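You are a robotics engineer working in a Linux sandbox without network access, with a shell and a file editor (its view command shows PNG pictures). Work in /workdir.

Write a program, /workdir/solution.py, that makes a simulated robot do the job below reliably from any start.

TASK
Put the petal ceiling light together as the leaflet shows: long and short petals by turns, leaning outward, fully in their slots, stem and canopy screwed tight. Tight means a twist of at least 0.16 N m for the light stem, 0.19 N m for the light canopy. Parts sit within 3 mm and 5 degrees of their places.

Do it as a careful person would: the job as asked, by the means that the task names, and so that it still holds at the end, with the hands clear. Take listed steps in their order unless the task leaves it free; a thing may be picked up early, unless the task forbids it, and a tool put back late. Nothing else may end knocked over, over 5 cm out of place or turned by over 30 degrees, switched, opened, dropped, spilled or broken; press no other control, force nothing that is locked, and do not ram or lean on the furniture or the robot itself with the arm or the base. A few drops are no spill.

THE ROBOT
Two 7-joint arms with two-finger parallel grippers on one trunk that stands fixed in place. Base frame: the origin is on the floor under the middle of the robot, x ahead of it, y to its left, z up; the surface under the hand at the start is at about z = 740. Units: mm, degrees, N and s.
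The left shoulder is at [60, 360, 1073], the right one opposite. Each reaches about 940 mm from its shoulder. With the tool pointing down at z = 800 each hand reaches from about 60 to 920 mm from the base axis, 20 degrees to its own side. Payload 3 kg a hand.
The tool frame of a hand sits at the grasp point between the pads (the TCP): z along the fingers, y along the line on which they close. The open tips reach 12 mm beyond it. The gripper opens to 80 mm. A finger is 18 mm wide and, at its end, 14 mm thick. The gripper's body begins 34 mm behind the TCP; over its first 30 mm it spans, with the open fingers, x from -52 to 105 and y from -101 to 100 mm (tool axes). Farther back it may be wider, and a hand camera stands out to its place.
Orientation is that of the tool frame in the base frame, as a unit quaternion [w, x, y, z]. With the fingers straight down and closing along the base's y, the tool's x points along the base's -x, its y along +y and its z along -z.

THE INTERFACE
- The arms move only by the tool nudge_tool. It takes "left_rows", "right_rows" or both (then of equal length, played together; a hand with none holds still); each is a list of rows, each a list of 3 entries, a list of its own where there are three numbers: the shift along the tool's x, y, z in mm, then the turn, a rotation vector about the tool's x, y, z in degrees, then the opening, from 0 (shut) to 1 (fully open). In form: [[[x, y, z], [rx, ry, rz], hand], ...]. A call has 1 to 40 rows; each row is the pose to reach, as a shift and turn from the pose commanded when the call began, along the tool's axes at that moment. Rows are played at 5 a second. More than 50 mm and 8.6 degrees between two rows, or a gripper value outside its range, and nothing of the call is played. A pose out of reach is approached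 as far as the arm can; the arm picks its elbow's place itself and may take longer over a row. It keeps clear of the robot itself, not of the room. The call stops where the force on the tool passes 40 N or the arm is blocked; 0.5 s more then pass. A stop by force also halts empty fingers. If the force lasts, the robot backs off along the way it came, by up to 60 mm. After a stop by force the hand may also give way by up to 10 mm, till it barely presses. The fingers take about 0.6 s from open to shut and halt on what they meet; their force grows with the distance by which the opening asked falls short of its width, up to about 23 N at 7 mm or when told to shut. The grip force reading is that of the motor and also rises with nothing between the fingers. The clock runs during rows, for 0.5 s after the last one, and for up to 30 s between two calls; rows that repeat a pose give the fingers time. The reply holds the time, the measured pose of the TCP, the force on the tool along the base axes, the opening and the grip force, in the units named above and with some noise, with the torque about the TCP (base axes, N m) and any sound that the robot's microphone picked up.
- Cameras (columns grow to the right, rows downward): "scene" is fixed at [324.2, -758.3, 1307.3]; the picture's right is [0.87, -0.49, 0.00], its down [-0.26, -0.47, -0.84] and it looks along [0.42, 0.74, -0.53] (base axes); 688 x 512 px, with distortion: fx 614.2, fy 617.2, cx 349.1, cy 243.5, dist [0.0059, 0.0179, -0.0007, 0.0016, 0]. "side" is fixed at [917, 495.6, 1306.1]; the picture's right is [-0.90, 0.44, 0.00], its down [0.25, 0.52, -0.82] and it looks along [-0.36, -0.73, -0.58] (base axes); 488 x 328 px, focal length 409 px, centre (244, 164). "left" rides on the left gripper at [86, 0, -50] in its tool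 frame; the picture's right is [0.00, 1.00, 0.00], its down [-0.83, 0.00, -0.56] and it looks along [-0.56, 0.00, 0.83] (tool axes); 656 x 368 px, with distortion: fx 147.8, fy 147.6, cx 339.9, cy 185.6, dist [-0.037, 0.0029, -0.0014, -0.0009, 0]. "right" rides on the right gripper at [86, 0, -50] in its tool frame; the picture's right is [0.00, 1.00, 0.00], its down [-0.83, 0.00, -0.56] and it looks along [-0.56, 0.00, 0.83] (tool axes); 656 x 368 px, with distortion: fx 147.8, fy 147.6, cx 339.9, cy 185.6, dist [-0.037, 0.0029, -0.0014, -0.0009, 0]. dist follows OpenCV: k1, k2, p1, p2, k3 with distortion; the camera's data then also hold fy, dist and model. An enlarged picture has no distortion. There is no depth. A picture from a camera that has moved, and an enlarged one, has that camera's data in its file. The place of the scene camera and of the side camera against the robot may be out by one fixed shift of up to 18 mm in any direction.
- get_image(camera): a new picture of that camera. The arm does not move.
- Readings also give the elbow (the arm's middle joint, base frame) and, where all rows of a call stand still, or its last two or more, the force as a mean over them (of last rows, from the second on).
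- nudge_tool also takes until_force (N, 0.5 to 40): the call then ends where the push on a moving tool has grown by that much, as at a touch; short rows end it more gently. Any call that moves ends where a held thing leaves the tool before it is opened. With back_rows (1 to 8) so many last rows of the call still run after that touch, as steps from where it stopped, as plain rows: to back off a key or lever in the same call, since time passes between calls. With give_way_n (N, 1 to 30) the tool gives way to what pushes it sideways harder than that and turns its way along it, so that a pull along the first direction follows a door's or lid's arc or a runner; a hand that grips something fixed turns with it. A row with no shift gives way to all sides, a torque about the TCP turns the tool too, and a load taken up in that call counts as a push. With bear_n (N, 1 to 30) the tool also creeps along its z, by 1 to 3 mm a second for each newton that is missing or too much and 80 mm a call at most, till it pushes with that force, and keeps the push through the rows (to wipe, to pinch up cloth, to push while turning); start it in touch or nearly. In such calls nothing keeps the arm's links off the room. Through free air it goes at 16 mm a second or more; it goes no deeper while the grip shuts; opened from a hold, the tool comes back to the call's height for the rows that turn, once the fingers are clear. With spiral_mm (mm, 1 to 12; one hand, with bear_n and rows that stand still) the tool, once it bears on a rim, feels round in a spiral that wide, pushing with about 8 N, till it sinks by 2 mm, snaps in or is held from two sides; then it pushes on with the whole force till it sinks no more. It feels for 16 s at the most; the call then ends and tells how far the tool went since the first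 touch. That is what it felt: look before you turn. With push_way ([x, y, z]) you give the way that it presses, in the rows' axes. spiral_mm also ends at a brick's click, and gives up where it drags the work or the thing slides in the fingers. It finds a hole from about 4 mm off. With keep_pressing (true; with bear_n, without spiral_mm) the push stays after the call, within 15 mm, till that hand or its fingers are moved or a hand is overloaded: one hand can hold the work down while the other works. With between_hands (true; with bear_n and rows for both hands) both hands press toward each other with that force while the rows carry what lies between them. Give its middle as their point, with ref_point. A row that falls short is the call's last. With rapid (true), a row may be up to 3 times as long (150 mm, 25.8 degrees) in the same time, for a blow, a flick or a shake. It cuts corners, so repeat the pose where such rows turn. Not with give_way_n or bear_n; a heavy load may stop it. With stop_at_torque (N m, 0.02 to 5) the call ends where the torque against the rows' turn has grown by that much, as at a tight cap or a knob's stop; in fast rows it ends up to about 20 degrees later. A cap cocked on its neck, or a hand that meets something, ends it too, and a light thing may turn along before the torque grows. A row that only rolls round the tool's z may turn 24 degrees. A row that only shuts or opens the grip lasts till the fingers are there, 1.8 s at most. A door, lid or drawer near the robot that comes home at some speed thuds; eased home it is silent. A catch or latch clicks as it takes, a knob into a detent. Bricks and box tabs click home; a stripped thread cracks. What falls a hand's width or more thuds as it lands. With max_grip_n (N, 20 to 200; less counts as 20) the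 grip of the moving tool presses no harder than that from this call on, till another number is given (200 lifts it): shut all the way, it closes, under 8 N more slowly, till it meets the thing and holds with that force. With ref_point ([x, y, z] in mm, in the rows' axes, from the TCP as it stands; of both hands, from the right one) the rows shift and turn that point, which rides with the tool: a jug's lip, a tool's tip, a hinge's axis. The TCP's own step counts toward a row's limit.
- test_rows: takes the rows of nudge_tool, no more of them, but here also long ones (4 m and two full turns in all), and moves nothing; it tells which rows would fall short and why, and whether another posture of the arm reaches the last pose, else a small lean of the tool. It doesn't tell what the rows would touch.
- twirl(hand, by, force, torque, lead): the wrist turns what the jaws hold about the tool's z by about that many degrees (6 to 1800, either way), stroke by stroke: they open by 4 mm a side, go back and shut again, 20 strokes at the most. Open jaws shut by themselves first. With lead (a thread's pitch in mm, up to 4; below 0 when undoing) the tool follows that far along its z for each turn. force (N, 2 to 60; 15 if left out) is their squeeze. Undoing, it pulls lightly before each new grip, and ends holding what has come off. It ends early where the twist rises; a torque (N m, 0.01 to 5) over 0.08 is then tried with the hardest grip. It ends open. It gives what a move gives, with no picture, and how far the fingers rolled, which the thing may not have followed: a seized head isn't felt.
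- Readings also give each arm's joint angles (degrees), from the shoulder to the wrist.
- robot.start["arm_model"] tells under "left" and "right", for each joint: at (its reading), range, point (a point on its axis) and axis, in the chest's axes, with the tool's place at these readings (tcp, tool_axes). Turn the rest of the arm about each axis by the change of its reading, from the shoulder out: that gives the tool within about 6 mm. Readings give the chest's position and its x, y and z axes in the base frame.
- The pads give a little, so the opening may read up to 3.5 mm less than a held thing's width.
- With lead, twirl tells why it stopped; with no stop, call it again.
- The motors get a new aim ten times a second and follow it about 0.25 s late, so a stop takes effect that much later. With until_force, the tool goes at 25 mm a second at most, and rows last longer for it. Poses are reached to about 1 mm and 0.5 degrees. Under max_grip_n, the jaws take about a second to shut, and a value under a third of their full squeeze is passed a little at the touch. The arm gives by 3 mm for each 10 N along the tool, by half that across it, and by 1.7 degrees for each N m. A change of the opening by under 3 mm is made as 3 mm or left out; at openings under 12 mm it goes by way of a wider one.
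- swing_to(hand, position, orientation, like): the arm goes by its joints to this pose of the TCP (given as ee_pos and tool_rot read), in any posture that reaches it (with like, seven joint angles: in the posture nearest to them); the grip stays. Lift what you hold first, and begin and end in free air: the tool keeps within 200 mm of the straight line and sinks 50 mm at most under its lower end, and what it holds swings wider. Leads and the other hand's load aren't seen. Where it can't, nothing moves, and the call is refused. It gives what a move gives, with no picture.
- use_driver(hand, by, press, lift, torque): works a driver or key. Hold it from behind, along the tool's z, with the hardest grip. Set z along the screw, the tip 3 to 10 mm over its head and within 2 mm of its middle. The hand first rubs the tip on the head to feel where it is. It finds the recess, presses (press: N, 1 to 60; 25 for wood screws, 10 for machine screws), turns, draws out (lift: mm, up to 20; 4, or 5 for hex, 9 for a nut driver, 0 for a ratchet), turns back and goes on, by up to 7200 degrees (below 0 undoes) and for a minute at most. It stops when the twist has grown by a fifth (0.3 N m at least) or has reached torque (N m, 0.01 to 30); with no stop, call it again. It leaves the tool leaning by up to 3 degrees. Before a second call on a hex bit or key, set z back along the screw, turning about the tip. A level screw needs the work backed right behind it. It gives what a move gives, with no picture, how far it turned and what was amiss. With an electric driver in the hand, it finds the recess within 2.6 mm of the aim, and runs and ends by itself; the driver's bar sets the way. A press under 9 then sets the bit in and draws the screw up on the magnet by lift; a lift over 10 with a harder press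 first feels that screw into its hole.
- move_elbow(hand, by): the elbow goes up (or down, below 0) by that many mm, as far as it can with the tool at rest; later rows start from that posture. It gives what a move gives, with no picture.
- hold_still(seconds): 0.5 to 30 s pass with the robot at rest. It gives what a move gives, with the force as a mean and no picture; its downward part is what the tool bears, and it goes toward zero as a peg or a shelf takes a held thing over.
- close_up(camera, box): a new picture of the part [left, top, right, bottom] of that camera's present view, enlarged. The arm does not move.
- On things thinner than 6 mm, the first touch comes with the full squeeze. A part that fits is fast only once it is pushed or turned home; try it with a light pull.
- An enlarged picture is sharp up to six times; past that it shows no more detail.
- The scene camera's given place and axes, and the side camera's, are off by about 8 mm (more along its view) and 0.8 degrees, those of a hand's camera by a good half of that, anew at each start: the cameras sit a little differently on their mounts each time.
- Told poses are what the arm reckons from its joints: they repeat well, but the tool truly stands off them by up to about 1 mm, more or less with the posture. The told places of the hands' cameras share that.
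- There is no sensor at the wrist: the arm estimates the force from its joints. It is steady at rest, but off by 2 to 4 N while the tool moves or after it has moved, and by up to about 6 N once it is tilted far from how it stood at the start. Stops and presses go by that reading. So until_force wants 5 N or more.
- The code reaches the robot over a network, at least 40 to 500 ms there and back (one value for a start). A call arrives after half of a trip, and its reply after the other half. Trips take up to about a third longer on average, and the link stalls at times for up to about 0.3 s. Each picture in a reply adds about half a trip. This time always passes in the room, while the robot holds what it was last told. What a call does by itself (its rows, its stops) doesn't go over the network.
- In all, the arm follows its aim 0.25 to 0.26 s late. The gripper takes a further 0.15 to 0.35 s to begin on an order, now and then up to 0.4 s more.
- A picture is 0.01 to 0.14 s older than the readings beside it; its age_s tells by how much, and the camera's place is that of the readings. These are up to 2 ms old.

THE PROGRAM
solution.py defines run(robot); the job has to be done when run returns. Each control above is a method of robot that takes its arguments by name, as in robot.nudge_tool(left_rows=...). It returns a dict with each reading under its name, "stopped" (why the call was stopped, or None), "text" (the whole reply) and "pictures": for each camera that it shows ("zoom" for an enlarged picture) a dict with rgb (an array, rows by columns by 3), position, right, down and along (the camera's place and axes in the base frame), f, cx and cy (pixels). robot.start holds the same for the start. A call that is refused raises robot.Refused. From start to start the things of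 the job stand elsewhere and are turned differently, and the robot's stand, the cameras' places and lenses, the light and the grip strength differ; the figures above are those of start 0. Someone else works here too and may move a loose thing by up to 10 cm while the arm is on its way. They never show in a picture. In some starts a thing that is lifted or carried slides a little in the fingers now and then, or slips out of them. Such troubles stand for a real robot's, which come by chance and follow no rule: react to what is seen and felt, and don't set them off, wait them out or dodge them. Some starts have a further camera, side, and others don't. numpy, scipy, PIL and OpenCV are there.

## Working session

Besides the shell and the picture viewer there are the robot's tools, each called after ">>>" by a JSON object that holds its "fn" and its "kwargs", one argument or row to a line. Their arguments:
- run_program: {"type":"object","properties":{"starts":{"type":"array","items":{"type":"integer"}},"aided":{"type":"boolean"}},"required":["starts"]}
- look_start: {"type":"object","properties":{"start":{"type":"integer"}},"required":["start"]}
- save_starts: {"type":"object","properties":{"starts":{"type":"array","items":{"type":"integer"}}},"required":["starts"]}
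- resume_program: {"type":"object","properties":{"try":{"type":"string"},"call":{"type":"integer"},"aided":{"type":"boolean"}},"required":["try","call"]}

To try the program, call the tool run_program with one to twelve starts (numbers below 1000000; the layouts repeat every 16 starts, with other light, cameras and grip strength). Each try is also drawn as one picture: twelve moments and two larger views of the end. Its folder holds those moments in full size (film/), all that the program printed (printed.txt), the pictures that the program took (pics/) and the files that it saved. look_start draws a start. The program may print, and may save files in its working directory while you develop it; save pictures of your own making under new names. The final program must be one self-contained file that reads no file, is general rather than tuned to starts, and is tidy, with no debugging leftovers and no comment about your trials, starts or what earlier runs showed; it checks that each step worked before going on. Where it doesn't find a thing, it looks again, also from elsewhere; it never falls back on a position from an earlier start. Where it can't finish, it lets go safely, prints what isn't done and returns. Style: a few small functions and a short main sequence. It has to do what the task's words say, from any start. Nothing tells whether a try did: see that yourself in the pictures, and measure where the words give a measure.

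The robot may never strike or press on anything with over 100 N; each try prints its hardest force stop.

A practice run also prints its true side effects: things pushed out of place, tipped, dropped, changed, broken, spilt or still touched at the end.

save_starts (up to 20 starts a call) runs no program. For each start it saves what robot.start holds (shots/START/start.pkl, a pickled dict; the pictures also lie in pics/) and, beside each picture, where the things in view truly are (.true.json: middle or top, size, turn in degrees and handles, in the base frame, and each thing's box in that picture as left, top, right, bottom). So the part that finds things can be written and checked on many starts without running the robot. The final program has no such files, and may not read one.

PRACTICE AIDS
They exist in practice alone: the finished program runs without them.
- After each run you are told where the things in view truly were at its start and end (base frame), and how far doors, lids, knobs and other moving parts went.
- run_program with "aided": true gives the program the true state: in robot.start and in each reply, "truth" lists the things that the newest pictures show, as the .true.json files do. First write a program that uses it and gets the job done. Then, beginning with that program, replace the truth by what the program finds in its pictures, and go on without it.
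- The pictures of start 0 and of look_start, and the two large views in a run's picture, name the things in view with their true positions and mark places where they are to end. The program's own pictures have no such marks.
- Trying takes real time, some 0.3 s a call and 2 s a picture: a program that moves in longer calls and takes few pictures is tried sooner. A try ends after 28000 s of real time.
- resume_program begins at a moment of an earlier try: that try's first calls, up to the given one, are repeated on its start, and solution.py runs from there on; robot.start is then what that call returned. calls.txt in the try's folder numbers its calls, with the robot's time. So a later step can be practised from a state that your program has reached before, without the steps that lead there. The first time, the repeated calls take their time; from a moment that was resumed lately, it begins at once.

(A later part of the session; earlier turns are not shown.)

```bash
cd /workdir && cat src/15_search.py src/20_kinematics.py src/25_room.py
```

```text
# ---------------------------------------------------------------- searching the table

class Votes:
    """For each cell over the table, up to a height, the share of the views that show a colour there."""

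    def __init__(self, views, images, height, cell=4.0):
        low = self.low = np.array([TABLE_EDGE, -700, TABLE + 2])
        self.cell = cell
        size = np.ceil(((1040, 780, TABLE + height) - low) / cell).astype(int) + 1
        total, self.count = np.zeros((2, size[2], size[0], size[1]), np.float32)
        rows, columns = np.ogrid[:size[0], :size[1]]
        for view, image in zip(views, images):
            lens = pose(axes=[[view.focal, 0, view.centre[0]], [0, view.focal, view.centre[1]], [0, 0, 1]])
            layers = np.dstack([image / 255, 1 - view.nearness]).astype(np.float32)
            for level in range(size[2]):
                plane = [[0, cell, low[0]], [cell, 0, low[1]], [0, 0, low[2] + level * cell], [0, 0, 1]]
                warp = (lens @ inverse(view.pose))[:3] @ plane
                seen = cv2.warpPerspective(layers, warp, (size[1], size[0]), flags=cv2.WARP_INVERSE_MAP)
                depth = (warp[2, 0] * columns + warp[2, 2]).astype(np.float32) + np.float32(warp[2, 1] * rows)
                shown = ((1 - seen[..., 1]) * (depth - cell) < 1) & (depth > 20)
                total[level] += seen[..., 0] * shown
                self.count[level] += shown
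        self.count = np.moveaxis(self.count, 0, 2)
        self.share = np.ascontiguousarray((np.moveaxis(total, 0, 2) + 0.15) / (self.count + 0.4))
        self.share[[0, -1]] = self.share[:, [0, -1]] = self.share[..., -1] = 0

    def places(self, cells):
        return np.argwhere(cells) * self.cell + self.low

    def mean_at(self, poses, points, share):
        """The mean share at the points of a body, for many poses of it."""
        cells = (moved(poses.astype(np.float32), np.float32(points)) - np.float32(self.low)) / self.cell + 0.5
        index = np.ravel_multi_index(np.moveaxis(cells.astype(np.int32), -1, 0), share.shape, mode="clip")
        return (share.ravel()[index] * (cells[..., 2] > -1)).mean(-1)


def spread_out(points, count):
    """So many of the points, as far from each other as may be."""
    chosen, distance = [], length(points - points.mean(0))
    for _ in range(count):
        chosen.append(points[distance.argmax()])
        distance = np.minimum(distance if len(chosen) > 1 else np.inf, length(points - chosen[-1]))
    return np.array(chosen)


def many_poses(places, rotations):
    out = np.tile(np.eye(4), (len(places), 1, 1))
    out[:, :3, 3], out[:, :3, :3] = places, rotations.as_matrix()
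    return out


def probes(shape, height):
    """Points on the shape and points just off its sharp edges, up to a height."""
    points, _, one, other = np.swapaxes(shape.edges, 0, 1)
    around = (points + 8 * unit(one + other))[((one * other).sum(1) < 0.7) & (points[:, 2] < height)]
    around[:, 2] = np.maximum(around[:, 2], shape.skin[:, 2].min())
    return spread_out(shape.skin[shape.skin[:, 2] < height], 70), spread_out(around, 50)


def local_best(poses, scores, centre, count):
    """Which poses are among the `count` best in their neighbourhood, best first."""
    order = np.argsort(-scores)
    cells = np.floor(moved(poses[order], centre[None])[:, 0, :2] / 40) @ (1, 1000)
    rank = np.tril(cells[:, None] == cells, -1).sum(1)
    return order[(rank < count) & (scores[order] > 0.1)]


def likely_poses(shape, votes, stances):
    """Poses at which the shape fills cells of its colour and ends where they end, best first.

    `stances` are the ways it may stand on the table; with none it may lie any way.
    """
    inside, around = probes(shape, (votes.share.shape[2] - 3) * votes.cell if stances else np.inf)
    seeds, centre = thinned(votes.places(votes.share > 0.65), 14), inside.mean(0)
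    if stances:
        seeds, stances = thinned(seeds * (1, 1, 0), 14) + TABLE * UP, np.array(stances)
        spread = np.array([8, 8, 1, 0, 0, 4 * (len(stances) > 3)])
    else:
        anchor = shape.skin[length(shape.skin - centre).argmin()]
        stances = many_poses(np.zeros((1200, 3)), Rotation.random(1200, random_state=0)) @ shift(*-anchor)
        spread = np.array([6, 6, 6, 12, 12, 12])
    if len(seeds) == 0:
        return []
    random = np.random.default_rng(0)
    seeds, blurred = random.permutation(seeds)[:2000], ndimage.gaussian_filter(ndimage.maximum_filter(votes.share, 3), 1)
    scores = np.array([votes.mean_at(shift(*seed) @ stances, inside[:20], blurred) for seed in seeds])
    poses = np.array([shift(*seed) @ stances[k] for seed, row in zip(seeds, scores) for k in np.argsort(-row)[:2]])
    for size in np.geomspace(1, 0.15, 12):
        steps = random.normal(size=(20, 6)) * spread * size * (np.arange(20) > 0)[:, None]
        steps = many_poses(steps[:, :3], Rotation.from_rotvec(steps[:, 3:], degrees=True))
        trials = poses[:, None] @ (shift(*centre) @ steps @ shift(*-centre))
        scores = votes.mean_at(trials, inside, votes.share) - 0.6 * votes.mean_at(trials, around, votes.share)
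        poses = trials[np.arange(len(trials)), scores.argmax(1)]
        poses = poses[local_best(poses, scores.max(1), centre, 8 + 30 * size ** 2)]
    return list(poses)


def apart(shape, one, other):
    """How far two poses of a shape differ, on average over its skin."""
    points = shape.skin[::max(1, len(shape.skin) // 100)]
    return cKDTree(moved(one, shape.skin)).query(moved(other, points))[0].mean()


def best_views(views, shape, where, count):
    points = moved(where, shape.skin[::10])
    worth = [view.shows(points).mean() * view.focal / length(points - view.pose[:3, 3]).mean() for view in views]
    return [views[k] for k in np.argsort(worth)[::-1][:count] if worth[k] > 0]


def fill(shape, where, views):
    """How much of the shape shows in its own colour, counted in whole views."""
    points = moved(where, shape.skin[::max(1, len(shape.skin) // 150)])
    return sum(np.mean(view.at(view.colour(shape.colour), view.project(points)) / 255 * view.shows(points))
               for view in views)


def look_alikes(shape):
    """Changes of a pose that leave much of the outline as it was."""
    if shape is HUB:
        return [turn(z=angle) for angle in range(0, 36, 9)]
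    if shape is LEAFLET:
        return [shift(y=step) for step in sorted(range(-224, 225, 14), key=abs)]
    if shape not in PETALS:
        return [shift(z=step) for step in (0, -8, 8)]
    middle = shape.skin.mean(0)
    chord, *others = np.linalg.svd(shape.skin - middle, full_matrices=False)[2]
    turns = [chord * angle for angle in (0, 180, 35, -35, 145, -145, 70, -70, 110, -110)] + [axis * 180 for axis in others]
    return [shift(*middle) @ turn(*by) @ shift(*-middle) for by in turns]


def fit_likeliest(shape, poses, views, leeway):
    """Fit the first pose and its rivals at that place; gives the result and the poses elsewhere."""
    middles = moved(np.array(poses), shape.middle[None])[:, 0]
    near, rivals = length(middles - middles[0]) < 0.5 * shape.radius, []
    for where in itertools.compress(poses, near):
        if len(rivals) < 5 and all(apart(shape, where, rival) > 2.5 for rival in rivals):
            rivals.append(where)
    views = best_views(views, shape, poses[0], 6)
    where, support = best_fit(shape, rivals, views, leeway)
    where, support = best_fit(shape, [where @ change for change in look_alikes(shape)], views, leeway)
    return where, support, list(itertools.compress(poses, ~near))


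def search(shape, views, count, height, stances=None):
    """Up to `count` poses of a shape below a height. Each find is blanked out, so that it counts once."""
    found, doubtful, before = [], [], -1

    def shows(where):
        return (moved(where, shape.vertices)[:, 2].min() > TABLE - 9 and
                fill(shape, where, best_views(views, shape, where, 5)) > min(1, (80 / shape.radius) ** 2))

    while before < len(found) < count:
        before = len(found)
        poses = likely_poses(shape, Votes(views, [view.colour(shape.colour) for view in views], height), stances)
        for _ in range(count - before + 3):
            if poses and len(found) < count:
                where, support, poses = fit_likeliest(shape, poses, views, UPRIGHT if stances else FREE)
                if support > 0.55 and shows(where):
                    found.append(where)
                    views = [view.without([(shape, where)]) for view in views]
                    poses = list(filter(shows, poses))
                elif support > 0.35:
                    doubtful.append((support, where))
    for _, where in sorted(doubtful, key=lambda pair: -pair[0]):
        if len(found) < count and shows(where):
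            found.append(where)
            views = [view.without([(shape, where)]) for view in views]
    return found


def as_expected(view, solids):
    """A view with the known things blanked out, but for the parts that show as they should.

    Also gives how much each pixel shows such a part or the bare table.
    """
    parts = [(shape, where) for shape, where in solids if shape in PETALS + (RACK, HUB)]
    shown = np.max([view.colour("table") * 0] + [view.silhouette(*part) * view.colour(part[0].colour) for part in parts], 0)
    out = view.without(solids)
    out.nearness = np.where(shown > 128, view.among(solids).nearness, out.nearness)
    return out, np.maximum(shown, view.colour("table"))


def find_clutter(views, solids):
    """Points on whatever stands on the table besides the known things."""
    views, expected = zip(*(as_expected(view, solids) for view in views))
    votes = Votes(views, [255 - image for image in expected], 200, cell=5)
    filled = (votes.share > 0.8) & (votes.count >= 2)
    filled[..., 0] = filled[..., 1]
    borne = np.logical_and.accumulate(ndimage.maximum_filter(filled, (5, 5, 1)), axis=2)
    filled = ndimage.binary_opening(filled & borne, np.ones((2, 2, 1)))
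    filled = np.logical_or.accumulate(filled[..., ::-1], axis=2)[..., ::-1]
    return votes.places(filled & ~ndimage.binary_erosion(filled, iterations=4, border_value=1))


def carved(clutter, view, solids):
    """The points of clutter that a view does not see through."""
    view, expected = as_expected(view, solids)
    return clutter[~view.shows(clutter) | (view.at(cv2.blur(expected, (7, 7)), view.project(clutter)) < 235)]


# ---------------------------------------------------------------- what the arms can reach

class Kinematics:
    """Forward and inverse kinematics of one arm, for many poses at once."""

    REST = np.array([10.0, 15.0, 5.0, 110.0, 0.0, 55.0])
    MARGIN = np.array([[10, 10, 10, 38, 10, 8, 6], [10, 10, 10, 8, 10, 8, 6]])

    def __init__(self, model, chest):
        self.at = np.array(model["at"])
        self.points = moved(chest, model["point"])
        self.axes = unit(model["axis"]) @ chest[:3, :3].T
        self.tool = chest @ pose(model["tcp"], Rotation.from_matrix(np.transpose(model["tool_axes"])).as_matrix())
        self.low, self.high = np.transpose(model["range"]) + self.MARGIN * [[1], [-1]]

    def forward(self, joints):
        """The tool's poses, and the points and axes of the joints."""
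        total, points, axes = np.tile(np.eye(4), (len(joints), 1, 1)), [], []
        for point, axis, angles in zip(self.points, self.axes, np.radians(joints - self.at).T):
            points.append(total[:, :3, :3] @ point + total[:, :3, 3])
            axes.append(total[:, :3, :3] @ axis)
            cross, step = np.cross(np.eye(3), axis), np.tile(np.eye(4), (len(joints), 1, 1))
            step[:, :3, :3] += np.multiply.outer(np.sin(angles), cross)
            step[:, :3, :3] += np.multiply.outer(1 - np.cos(angles), cross @ cross)
            step[:, :3, 3] = point - step[:, :3, :3] @ point
            total = total @ step
        return total @ self.tool, np.stack(points, 1), np.stack(axes, 1)

    def solve(self, goals):
        """Joint angles near the rest posture for tool poses, and which poses are within reach."""
        goals = np.reshape(goals, (-1, 4, 4))
        joints = np.tile(np.r_[self.REST, 0], (len(goals), 1))
        for pull in np.r_[np.full(14, 0.3), np.zeros(5)]:
            tools, points, axes = self.forward(joints)
            error = np.c_[goals[:, :3, 3] - tools[:, :3, 3], 200 * (goals[:, :3, 2] - tools[:, :3, 2])]
            rates = np.radians(np.dstack([np.cross(axes, tools[:, None, :3, 3] - points),
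                                          200 * np.cross(axes, tools[:, None, :3, 2])]))[:, :6]
            gram = rates @ np.swapaxes(rates, 1, 2) + 0.03 * np.eye(6)
            wanted = rates @ error[..., None] + 0.03 * pull * (self.REST - joints[:, :6])[..., None]
            step = np.linalg.solve(gram, wanted)[..., 0]
            step *= 25 / np.maximum(25, abs(step).max(1, keepdims=True))
            joints[:, :6] = np.clip(joints[:, :6] + step, self.low[:6], self.high[:6])
        across = np.einsum("nij,ni->nj", tools[:, :3, :2], goals[:, :3, 0])
        roll = np.degrees(np.arctan2(across[:, 1], across[:, 0])) * np.sign(self.axes[6] @ self.tool[:3, 2])
        joints[:, 6] = (roll - self.low[6]) % 360 + self.low[6]
        return joints, (length(error) < 2) & (joints[:, 6] < self.high[6])


# ---------------------------------------------------------------- room for the hands

@functools.lru_cache(50)
def hand_boxes(gap):
    """Low and high corners of the hand's parts; the wider ones get a margin."""
    boxes = np.array(FINGER + PALM, float) + np.outer([0, 0, 0, 0, 3, 4, 4, 4, 4], (-1, 1))[:, None]
    boxes[:len(FINGER), 1] += gap / 2
    return boxes[..., 0], boxes[..., 1]


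def hand_room(tool, gap, points, most=25):
    """How far a hand is from the nearest of the points, up to a limit."""
    low, high = hand_boxes(gap)
    x, y, z = tool[:3, :3].T @ points.T - (tool[:3, 3] @ tool[:3, :3])[:, None]
    y = abs(y)
    near = (z < 12 + most) & (y < 106 + most) & (abs(x - 27) < 83 + most)
    near &= (z < most - 31) | ((abs(x) < 11 + most) & (y < gap / 2 + 26 + most))
    local = np.array([x[near], y[near], z[near]])
    return np.maximum(low[..., None] - local, local - high[..., None]).max(1).min(initial=most)


def hand_height(tools, gap):
    """How far the lowest point of a hand is above the table, for one pose or many."""
    up = tools[..., 2, :3].copy()
    up[..., 1] = -abs(up[..., 1])
    lowest = np.minimum(*(corners * up[..., None, :] for corners in hand_boxes(0))).sum(-1)
    lowest[..., :len(FINGER)] += (up[..., 1] * gap / 2)[..., None]
    return tools[..., 2, 3] + lowest.min(-1) - TABLE


def arm_balls(kinematics, joints):
    """Middles of balls that fill the wrist and the forearm, for many postures."""
    tools, points, _ = kinematics.forward(joints)
    elbow, wrist, last = points[:, 3:4], points[:, 4:5], moved(tools, [(0, 0, -207)])
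    return np.concatenate([last, wrist + np.linspace(0, 1, 6)[:, None] * (elbow - wrist)], 1)


def arm_skin(kinematics, joints, tool, gap):
    """Points on a hand and its forearm."""
    ball = ARM_RADIUS * Rotation.random(60, random_state=0).as_matrix()[:, 0]
    links = arm_balls(kinematics, joints[None])[0][:, None] + ball
    return np.vstack([skin_of(hand_solids(tool, gap)), links.reshape(-1, 3)])


def skin_of(solids):
    return np.vstack([np.zeros((0, 3))] + [moved(where, shape.skin) for shape, where in solids])


class Obstacles:
    """The table and points above it that an arm has to keep clear of."""

    def __init__(self, points):
        self.points, self.tree = points, cKDTree(points, balanced_tree=False)

    def near(self, place, radius):
        return self.points[length(self.points - place) < radius]

    def room_at(self, points, most=25):
        """How far the points are from the nearest obstacle."""
        distances = self.tree.query(points, distance_upper_bound=most)[0]
        return np.minimum(distances, points[..., 2] - TABLE).min(-1, initial=most)

    def roughly_free(self, tools, gaps):
        """Which of many poses leave the inside of the hand empty: a quick first check."""
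        left = (hand_height(tools, gaps) > 0.8).nonzero()[0]
        for (x, y, z, radius), side in itertools.product(FINGER_BALLS + PALM_BALLS, (1, -1)):
            across = side * (y + (z > -34) * gaps[left] / 2)
            middles = (tools[left] @ (x, 0, z, 1) + tools[left, :, 1] * across[:, None])[:, :3]
            left = left[np.isinf(self.tree.query(middles, distance_upper_bound=radius)[0])]
        return left

    def room_for(self, kinematics, joints, tools, gap):
        """How far a hand and its arm are from the nearest obstacle, for many poses."""
        places = tools[:, :3, 3]
        points = self.near(places[0], 320 + length(places - places[0]).max()) if len(tools) else None
        hand = np.minimum([hand_room(tool, gap, points) for tool in tools], hand_height(tools, gap))
        return np.minimum(hand, self.room_at(arm_balls(kinematics, joints), ARM_RADIUS + 25) - ARM_RADIUS)
```

```bash
cd /workdir && cat src/30_arm.py src/35_looking.py
```

```text
# ---------------------------------------------------------------- the arms

class Arm:
    """One arm with its camera. `grip` is the pose of the held thing in the tool frame."""

    def __init__(self, cell, name):
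        start = cell.readings
        self.cell, self.name, self.side = cell, name, 1 if name == "left" else -1
        chest = pose(start["chest position"], np.transpose(start["chest axes"]))
        self.kinematics = Kinematics(start["arm_model"][name], chest)
        self.camera, self.lens = Camera(name), start["pictures"][name]
        self.mount = inverse(self.tool) @ told_pose(self.lens)
        self.opening, self.held, self.grip, self.shunned = 80.0, None, None, []

    @property
    def tool(self):
        w, x, y, z = self.cell.readings[self.name + "_tool_rot"]
        return pose(self.cell.readings[self.name + "_ee_pos"], Rotation.from_quat([x, y, z, w]).as_matrix())

    @property
    def joints(self):
        return np.array(self.cell.readings[self.name + "_joint angles"])

    @property
    def gap(self):
        return self.cell.readings[self.name + "_finger_gap"]

    @property
    def other(self):
        return next(arm for arm in self.cell.arms if arm is not self)

    def hold(self, where):
        """Note that the held thing is at this pose now."""
        self.held.pose, self.grip = where, inverse(self.tool) @ where

    def take(self, thing):
        self.held = thing
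        self.hold(thing.pose)

    def play(self, steps, **options):
        """Play rows of shifts and turns; gives why they were stopped, if they were."""
        rows = [[list(map(float, step[:3])), list(map(float, step[3:])), self.opening / 80] for step in steps]
        stopped = self.cell.call("nudge_tool", **{self.name + "_rows": rows}, **options)["stopped"]
        if stopped and self.held and "left the tool" in stopped:
            self.lose()
        return stopped

    def lose(self):
        thing, self.held = self.held, None
        self.cell.things.remove(thing)
        raise Lost(f"the {thing.shape.name} is not in the {self.name} hand")

    def set_opening(self, opening):
        self.opening = min(float(opening), 80.0)
        self.play(np.zeros((2, 6)))

    def follow(self, tools):
        for first in range(0, len(tools), 20):
            stopped = self.play([twist(inverse(self.tool) @ tool) for tool in tools[first:first + 20]])
            if stopped:
                raise Lost(f"the {self.name} arm was stopped: {stopped}")

    def move(self, goal, step=15.0, within=1.5):
        """Go straight to a pose."""
        for _ in range(3):
            way = twist(inverse(self.tool) @ goal)
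            if max(length(way[:3]), length(way[3:])) < within:
                return
            self.follow([self.tool @ untwist(part) for part in parts_of(way, step)])
        if length(self.tool[:3, 3] - goal[:3, 3]) > 4:
            self.shunned.append(goal)
            raise Trouble(f"the {self.name} arm falls short")

    def touch(self, goal, force=6.0, step=1.5):
        """Go slowly towards a pose till something is met twice in one place; gives the way that is left."""
        for _ in range(4):
            before = self.tool
            stopped = self.play(parts_of(twist(inverse(before) @ goal), step), until_force=force)
            if not stopped or length(self.tool[:3, 3] - before[:3, 3]) < 1:
                break
        return length(self.tool[:3, 3] - goal[:3, 3])

    def back_off(self, distance):
        self.move(self.tool @ shift(z=-distance))

    def raised(self, tool, height):
        """A pose brought up to a height, and a little nearer to the shoulder."""
        rise = height - tool[2, 3]
        inwards = unit((self.kinematics.points[0] - tool[:3, 3]) * (1, 1, 0))
        return shift(*rise * (UP + 0.3 * inwards * (length(tool[:2, 3]) > 550))) @ tool

    def way_through(self, stops):
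        """Postures and poses, a row apart, that lead through the stops by even joint motion."""
        joints, reached = self.kinematics.solve(stops)
        if not reached.all():
            return [], []
        corners = np.vstack([self.joints, joints])
        joints = np.vstack([np.linspace(a, b, 400) for a, b in zip(corners, corners[1:])])
        tools = self.kinematics.forward(joints)[0]
        changes = np.diff(tools, axis=0)
        turns = np.degrees(np.linalg.norm(changes[:, :3, :3], axis=(1, 2)) / 2 ** 0.5)
        rows = np.cumsum(np.maximum(length(changes[:, :3, 3]) / 22, turns / 5.5))
        chosen = np.searchsorted(rows, np.linspace(0, rows[-1], int(rows[-1]) + 2))
        return joints[chosen], np.concatenate([tools[chosen[:-1]], [stops[-1]]])

    def room(self, obstacles, tools, joints=None, gap=None):
        """How far the arm and what it holds are from the nearest obstacle, for many poses."""
        joints, reached = self.kinematics.solve(tools) if joints is None else (joints, True)
        room = obstacles.room_for(self.kinematics, joints, tools, self.gap if gap is None else gap)
        if self.held:
            room = np.minimum(room, obstacles.room_at(moved(tools @ self.grip, self.held.shape.probe)))
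        return np.where(reached, room, -np.inf)

    def way_out(self, obstacles, tool):
        """The pose with the most room that can be reached from a tight spot by a straight shift."""
        ways = np.array([UP] + [moved(spin @ turn(y=lean), UP) for lean in (30, 60, 85) for spin in spins(30)])
        spans = np.array([0, 8, 16, 28, 42, 60, 80, 105, 130])
        tools = np.array([[shift(*span * way) @ tool for span in spans] for way in ways])
        rooms = np.array([self.room(obstacles, line) for line in tools])
        worst = np.minimum(np.minimum.accumulate(rooms, axis=1), min(rooms[0, 0], 8))
        worth = rooms + 20 * worst + np.outer(0.04 * ways[:, 2] - 0.02, spans)
        return tools.reshape(-1, 4, 4)[worth.argmax()]

    def travel(self, goal):
        """Go to a pose by a clear way: over the things, and first out of tight spots, if need be."""
        obstacles, first, last = self.cell.obstacles(self, but=self.held), [self.tool], [goal]
        for widening, wanted in ((0.15, 16), (0.1, 16), (0.03, 10), (0, 4)):
            for height in (0, 860, 930, 1000, 1070, 1140):
                over = [self.raised(end, height) for end in (first[-1], last[0]) if end[2, 3] < height]
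                joints, tools = self.way_through(first[1:] + over + last)
                if len(tools):
                    room = self.room(obstacles, tools, joints)
                    near = np.min([room[k] + widening * length(tools[:, :3, 3] - tools[k, :3, 3]) for k in (0, -1)], 0)
                    if (room >= np.minimum(near, wanted) - 1.5).all() and room[-1] > 2:
                        self.follow(tools[1:])
                        return self.move(goal, within=3)
            first, last = first + [self.way_out(obstacles, first[-1])], [self.way_out(obstacles, last[0])] + last
        raise Lost(f"the {self.name} arm has no clear way")

    def park(self):
        rest = shift(310, 570 * self.side, 1090) @ downward()
        if length(self.tool[:3, 3] - rest[:3, 3]) > 10:
            self.travel(rest)

    def picture(self, box):
        reply = self.cell.call("close_up", camera=self.name, box=[int(edge) for edge in box])
        own = hand_solids(self.tool, self.gap)[:3]
        return View(self.camera, reply["pictures"]["zoom"]).among(own + hand_solids(self.other.tool, self.other.gap))

    def picture_of(self, thing, margin=12.0):
        """An enlarged picture of a thing with a margin of so many mm."""
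        points = moved(thing.pose, thing.shape.probe)[:, None] + margin * np.r_[np.eye(3), -np.eye(3)]
        seen = moved(inverse(self.tool @ self.mount @ self.camera.offset), points.reshape(-1, 3))
        slopes = np.clip(seen[:, :2] / np.maximum(seen[:, 2:], 10), -1.3, 1.3)
        pixels = slopes * (1 + self.lens["dist"][0] * (slopes ** 2).sum(1, keepdims=True)) * self.lens["f"]
        pixels += (self.lens["cx"], self.lens["cy"])
        size = np.array(self.lens["rgb"].shape[1::-1])
        middle, half = (pixels.min(0) + pixels.max(0)) / 2, np.maximum(np.ptp(pixels, axis=0) / 2, 35)
        return self.picture([*np.clip(middle - half, 0, size - 40), *np.clip(middle + half, 40, size)])

    def strain(self, tools):
        """How awkward poses are for this arm, endless where out of reach, and the postures for them.

        Poses like those that have given trouble count as awkward too.
        """
        joints, reached = self.kinematics.solve(tools)
        spare = np.minimum(joints - self.kinematics.low, self.kinematics.high - joints)
        strain = ramp(spare, 25, 0).sum(1) + (length(joints[:, :6] - Kinematics.REST) / 130) ** 2
        for tool in self.shunned:
            alike = (tools[..., :3, :3] * tool[:3, :3]).sum((-1, -2))
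            strain += 5 * ramp(length(tools[..., :3, 3] - tool[:3, 3]), 110, 40) * ramp(alike, 2.2, 2.8)
        return np.where(reached, strain, np.inf), joints


def parts_of(way, step):
    """A shift and turn in growing parts, no more than a step apart."""
    count = int(max(length(way[:3]) / step, length(way[3:]) / 5)) + 1
    return np.outer(np.linspace(0, 1, min(count, 40) + 1)[1:], way)


# ---------------------------------------------------------------- what is on the table

class Thing:
    """A thing with its pose; `seat` is its place on the hub once it has been seen to sit there."""

    def __init__(self, shape, where):
        self.shape, self.pose, self.seat = shape, where, None
        self.tried, self.attempts = [], collections.Counter()

    def solids(self):
        return [(shape, self.pose) for shape in [self.shape] + {HUB: [POST], LEAFLET: [FOOT]}.get(self.shape, [])]


class Cell:
    """The robot, its latest readings and what is known of the table."""

    def __init__(self, robot):
        self.robot, self.readings = robot, dict(robot.start)
        self.things, self.clutter, self.surveys = [], np.zeros((0, 3)), 0
        self.arms = [Arm(self, name) for name in HANDS]

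    def call(self, control, **arguments):
        try:
            reply = getattr(self.robot, control)(**arguments)
        except self.robot.Refused as refusal:
            raise Trouble(f"{control} was refused: {refusal}") from refusal
        self.readings.update(reply)
        for arm in self.arms:
            if arm.held:
                arm.held.pose = arm.tool @ arm.grip
        return reply

    def of(self, shape):
        return [thing for thing in self.things if thing.shape is shape]

    def mounted(self, shape=None):
        return [thing for thing in self.things if thing.seat is not None and shape in (None, thing.shape)]

    @property
    def hub(self):
        if not self.of(HUB):
            raise Trouble("the hub is not to be seen")
        return self.of(HUB)[0]

    def put(self, thing, where):
        """Note a thing's new pose; what sits on the hub goes along with it."""
        change = where @ inverse(thing.pose)
        for each in [thing] + (self.mounted() if thing.shape is HUB else []):
            each.pose = change @ each.pose

    def solids(self, but=None):
        return [solid for thing in self.things for solid in thing.solids() if thing is not but or solid[0] is POST]

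    def obstacles(self, arm=None, but=None):
        """All that is on the table, and the other arm if an arm is named."""
        points = [skin_of(self.solids(but)), self.clutter]
        if arm:
            points.append(arm_skin(arm.other.kinematics, arm.other.joints, arm.other.tool, arm.other.gap))
        return Obstacles(np.vstack(points))

    def refit(self, thing, views, changes=(np.eye(4),), leeway=FREE, enough=SURE):
        """A thing's pose and its support in views, starting from changes of its known pose."""
        views = [view.among(self.solids(but=thing)) for view in views]
        return best_fit(thing.shape, [thing.pose @ change for change in changes], views, leeway, enough)


# ---------------------------------------------------------------- looking

STANDING = [shift(z=height) for height in (0, 8, 22)]
# Shape, how many there are, the height up to which it is searched for, and how it may stand.
SOUGHT = [(HUB, 1, 40, spins(6, 36)), (RACK, 2, 35, spins(6, 180)), (BOARD, 1, 20, spins(6, 180)),
          (LEAFLET, 2, 25, [shift(-15)]), (RING, 1, 70, STANDING), (STEM, 1, 160, STANDING),
          (CANOPY, 1, 70, STANDING), (SHORT, 5, 135, None), (LONG, 5, 170, None)]


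def survey(cell):
    """Pictures of the whole table from both hands, each time from somewhat other places."""
    views, offset = [], np.array([(0, 0, 0), (30, 70, 10), (-20, -70, 20)][cell.surveys % 3])
    cell.surveys += 1
    for arm, lanes in zip(cell.arms, ((-480, -300, -120), (380, 210, 40))):
        arm.other.park()
        stations, own = [(330, 1100, -20, 170), (500, 1100, -15, 170), (650, 1075, 0, 145)], []
        for y in lanes:
            for x, z, pitch, row in stations:
                arm.travel(shift(*offset + (x, y, z)) @ downward(0, pitch) @ shift(*-arm.mount[:3, 3]))
                own.append(arm.picture([170, row - 97, 510, row + 97]))
            stations.reverse()
        arm.camera.learn_table_colour(own)
        views += own
    return views


def over_hub(cell, arm, height, yaw):
    """A pose within reach that looks down on the hub, turned by about a yaw from the line of the arm."""
    x, y = cell.hub.pose[:2, 3] - arm.kinematics.points[0, :2]
    changes = np.array(list(itertools.product(range(-90, 91, 30), range(-60, 61, 15), (0, -15, 15))))
    middle = shift(*cell.hub.pose[:2, 3], TABLE + height) @ turn(z=np.degrees(np.arctan2(y, x)))
    tools = np.array([middle @ shift(out) @ downward(arm.side * yaw + by, pitch) for out, by, pitch in changes])
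    strain, joints = arm.strain(tools)
    tight = arm.room(cell.obstacles(arm), tools, joints) < 10
    return tools[np.argmin(strain / 2 + length(changes / (40, 30, 15)) + 100 * tight)]


def learn_camera(cell, arm, survey_views):
    """Find how the camera sits on its mount, by turning the hand over the hub."""
    hub, views, yaws = cell.hub, [], [90, 0, -90, -180]
    arm.other.park()
    for height in (250, 145):
        for yaw in yaws:
            arm.travel(over_hub(cell, arm, height, yaw))
            views.append(arm.picture_of(hub, 18))
        yaws.reverse()
    views += best_views([view for view in survey_views if view.camera is arm.camera], HUB, hub.pose, 4)
    where = calibrate(arm.camera, hub.pose, views, (12, 12, 9, 7, 5, 4, 3, 2))
    where, _ = best_fit(HUB, [where @ change for change in look_alikes(HUB)], views[3:6], UPRIGHT)
    where = calibrate(arm.camera, where, views, (2, 1, 0.6, 0.6))
    if fit(HUB, where, views[:8], (1,), UPRIGHT)[1] < 0.6:
        arm.camera.offset = np.eye(4)
        raise Lost("the hub is not where it was seen")
    cell.put(hub, where)
    arm.camera.learnt = True


def find_hub(cell, views):
    """Search each camera's views apart, as the cameras may not agree yet."""
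    _, _, height, stances = SOUGHT[0]
    for arm in cell.arms:
        own = [view for view in views if view.camera is arm.camera]
        for where in search(HUB, own, 1, height, stances):
            yield fit(HUB, where, best_views(own, HUB, where, 6), (2,), UPRIGHT)[1], where


def still_there(cell, thing, views):
    views = best_views(views, thing.shape, thing.pose, 6)
    where, support = cell.refit(thing, views, leeway=FREE if thing.shape in PARTS else UPRIGHT)
    if thing.seat is None and thing.shape is not HUB:
        thing.pose = where
    return support > 0.45 or (thing.seat is not None and thing.shape not in PETALS)


def take_stock(cell):
    """Look over the whole table and bring all that is known of it up to date."""
    views = survey(cell)
    if not all(arm.camera.learnt for arm in cell.arms):
        cell.things = [Thing(HUB, where) for _, where in sorted(find_hub(cell, views), key=lambda pair: pair[0])[-1:]]
        for arm in reversed(cell.arms):
            learn_camera(cell, arm, views)
    identify(cell, views)


def identify(cell, views):
    """Forget what is no longer where it was, and search for what is missing."""
    cell.things = [thing for thing in cell.things if still_there(cell, thing, views)]
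    if not cell.of(HUB):
        cell.things = [thing for thing in cell.things if thing.seat is None]
    for shape, count, height, stances in SOUGHT:
        for ways in [stances] + [None] * (shape in (RING, STEM, CANOPY)):
            if len(cell.of(shape)) < count:
                alike = [solid for solid in cell.solids() if look_the_same(solid[0], shape)]
                open_views = [view.among(cell.solids()).without(alike) for view in views]
                found = search(shape, open_views, count - len(cell.of(shape)), height, ways)
                cell.things += [Thing(shape, where) for where in found]
    cell.clutter = find_clutter(views, cell.solids())


def look_the_same(one, other):
    colours = {one.colour, other.colour}
    return len(colours) == 1 or colours in ({"canopy", "brass"}, {"canopy", "white"})


def views_of(cell, arm, thing, count=2, margin=15):
    """Pictures of a thing from well different sides."""
    middle, sights, views = moved(thing.pose, thing.shape.middle), [], []
    back = shift(z=-90 - 0.8 * thing.shape.radius)
    tools = np.array([shift(*middle + (0, 0, rise)) @ downward(yaw, pitch) @ back
                      for yaw in range(0, 360, 15) for pitch in (-20, 0, 15, 30) for rise in (0, 60)])
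    strain, joints = arm.strain(tools)
    room = cell.obstacles(arm).room_for(arm.kinematics, joints, tools, arm.gap)
    eyes = (tools @ arm.mount)[:, :3, 3]
    lines = middle + np.linspace(0.15, 0.8, 12)[:, None] * (eyes - middle)[:, None]
    blocked = ramp(cell.obstacles(arm, but=thing).room_at(lines), 20, 5)
    cost = np.where(room > 15, strain + 2 * blocked + length(eyes - middle) / 100, np.inf)
    for _ in range(count):
        alike = sum(5 * ramp(unit(eyes - middle) @ sight, 0.7, 1) for sight in sights)
        best = np.argmin(cost + alike + length(joints - arm.joints) / 150)
        if np.isinf(cost[best]):
            raise Trouble(f"the {thing.shape.name} cannot be looked at")
        arm.travel(tools[best])
        sights.append(unit(eyes[best] - middle))
        views.append(arm.picture_of(thing, margin))
    return views


def locate(cell, thing, views):
    """Bring a thing's pose up to date; it is forgotten if the views don't show it."""
    changes = look_alikes(thing.shape) if thing.shape is not HUB else [np.eye(4)]
    where, support = cell.refit(thing, views, changes, FREE if thing.shape is not HUB else LEVEL)
    if support < 0.5:
        if thing.shape is not HUB:
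            cell.things.remove(thing)
        raise Lost(f"the {thing.shape.name} is not where it was")
    cell.put(thing, where)


SLIDES = [(0, 0, 0, 0, 9, 0), (0, 0, 0, 12, 0, 0), (0, 0, 7, 0, 0, 0), (0, 0, 0, 0, 0, 15), (0, 0, 0, 0, 20, 0),
          (0, 0, 0, 26, 0, 0), (0, 0, 0, 0, 32, 0), (0, 0, 0, 0, 45, 0)]


def look_at_held(cell, arm, views=None):
    """Find how the thing sits in the hand, also when it has slid or turned there; tells whether it was seen."""
    thing = arm.held
    if arm.gap < 0.6:
        arm.lose()
    slides = [np.eye(4)] + [untwist(sign * np.array(slide)) for slide in SLIDES for sign in (1, -1)]
    changes = [inverse(arm.grip) @ slide @ arm.grip for slide in slides]
    for margin in (30,) if views else (10, 45):
        looks = views or [arm.picture_of(thing, margin)]
        where, support = cell.refit(thing, looks, changes, FREE if len(looks) > 1 else ONE_EYED, 0.62)
        if support > (0.62 if margin == 10 else 0.52):
            arm.hold(where)
            return True
    return False
```

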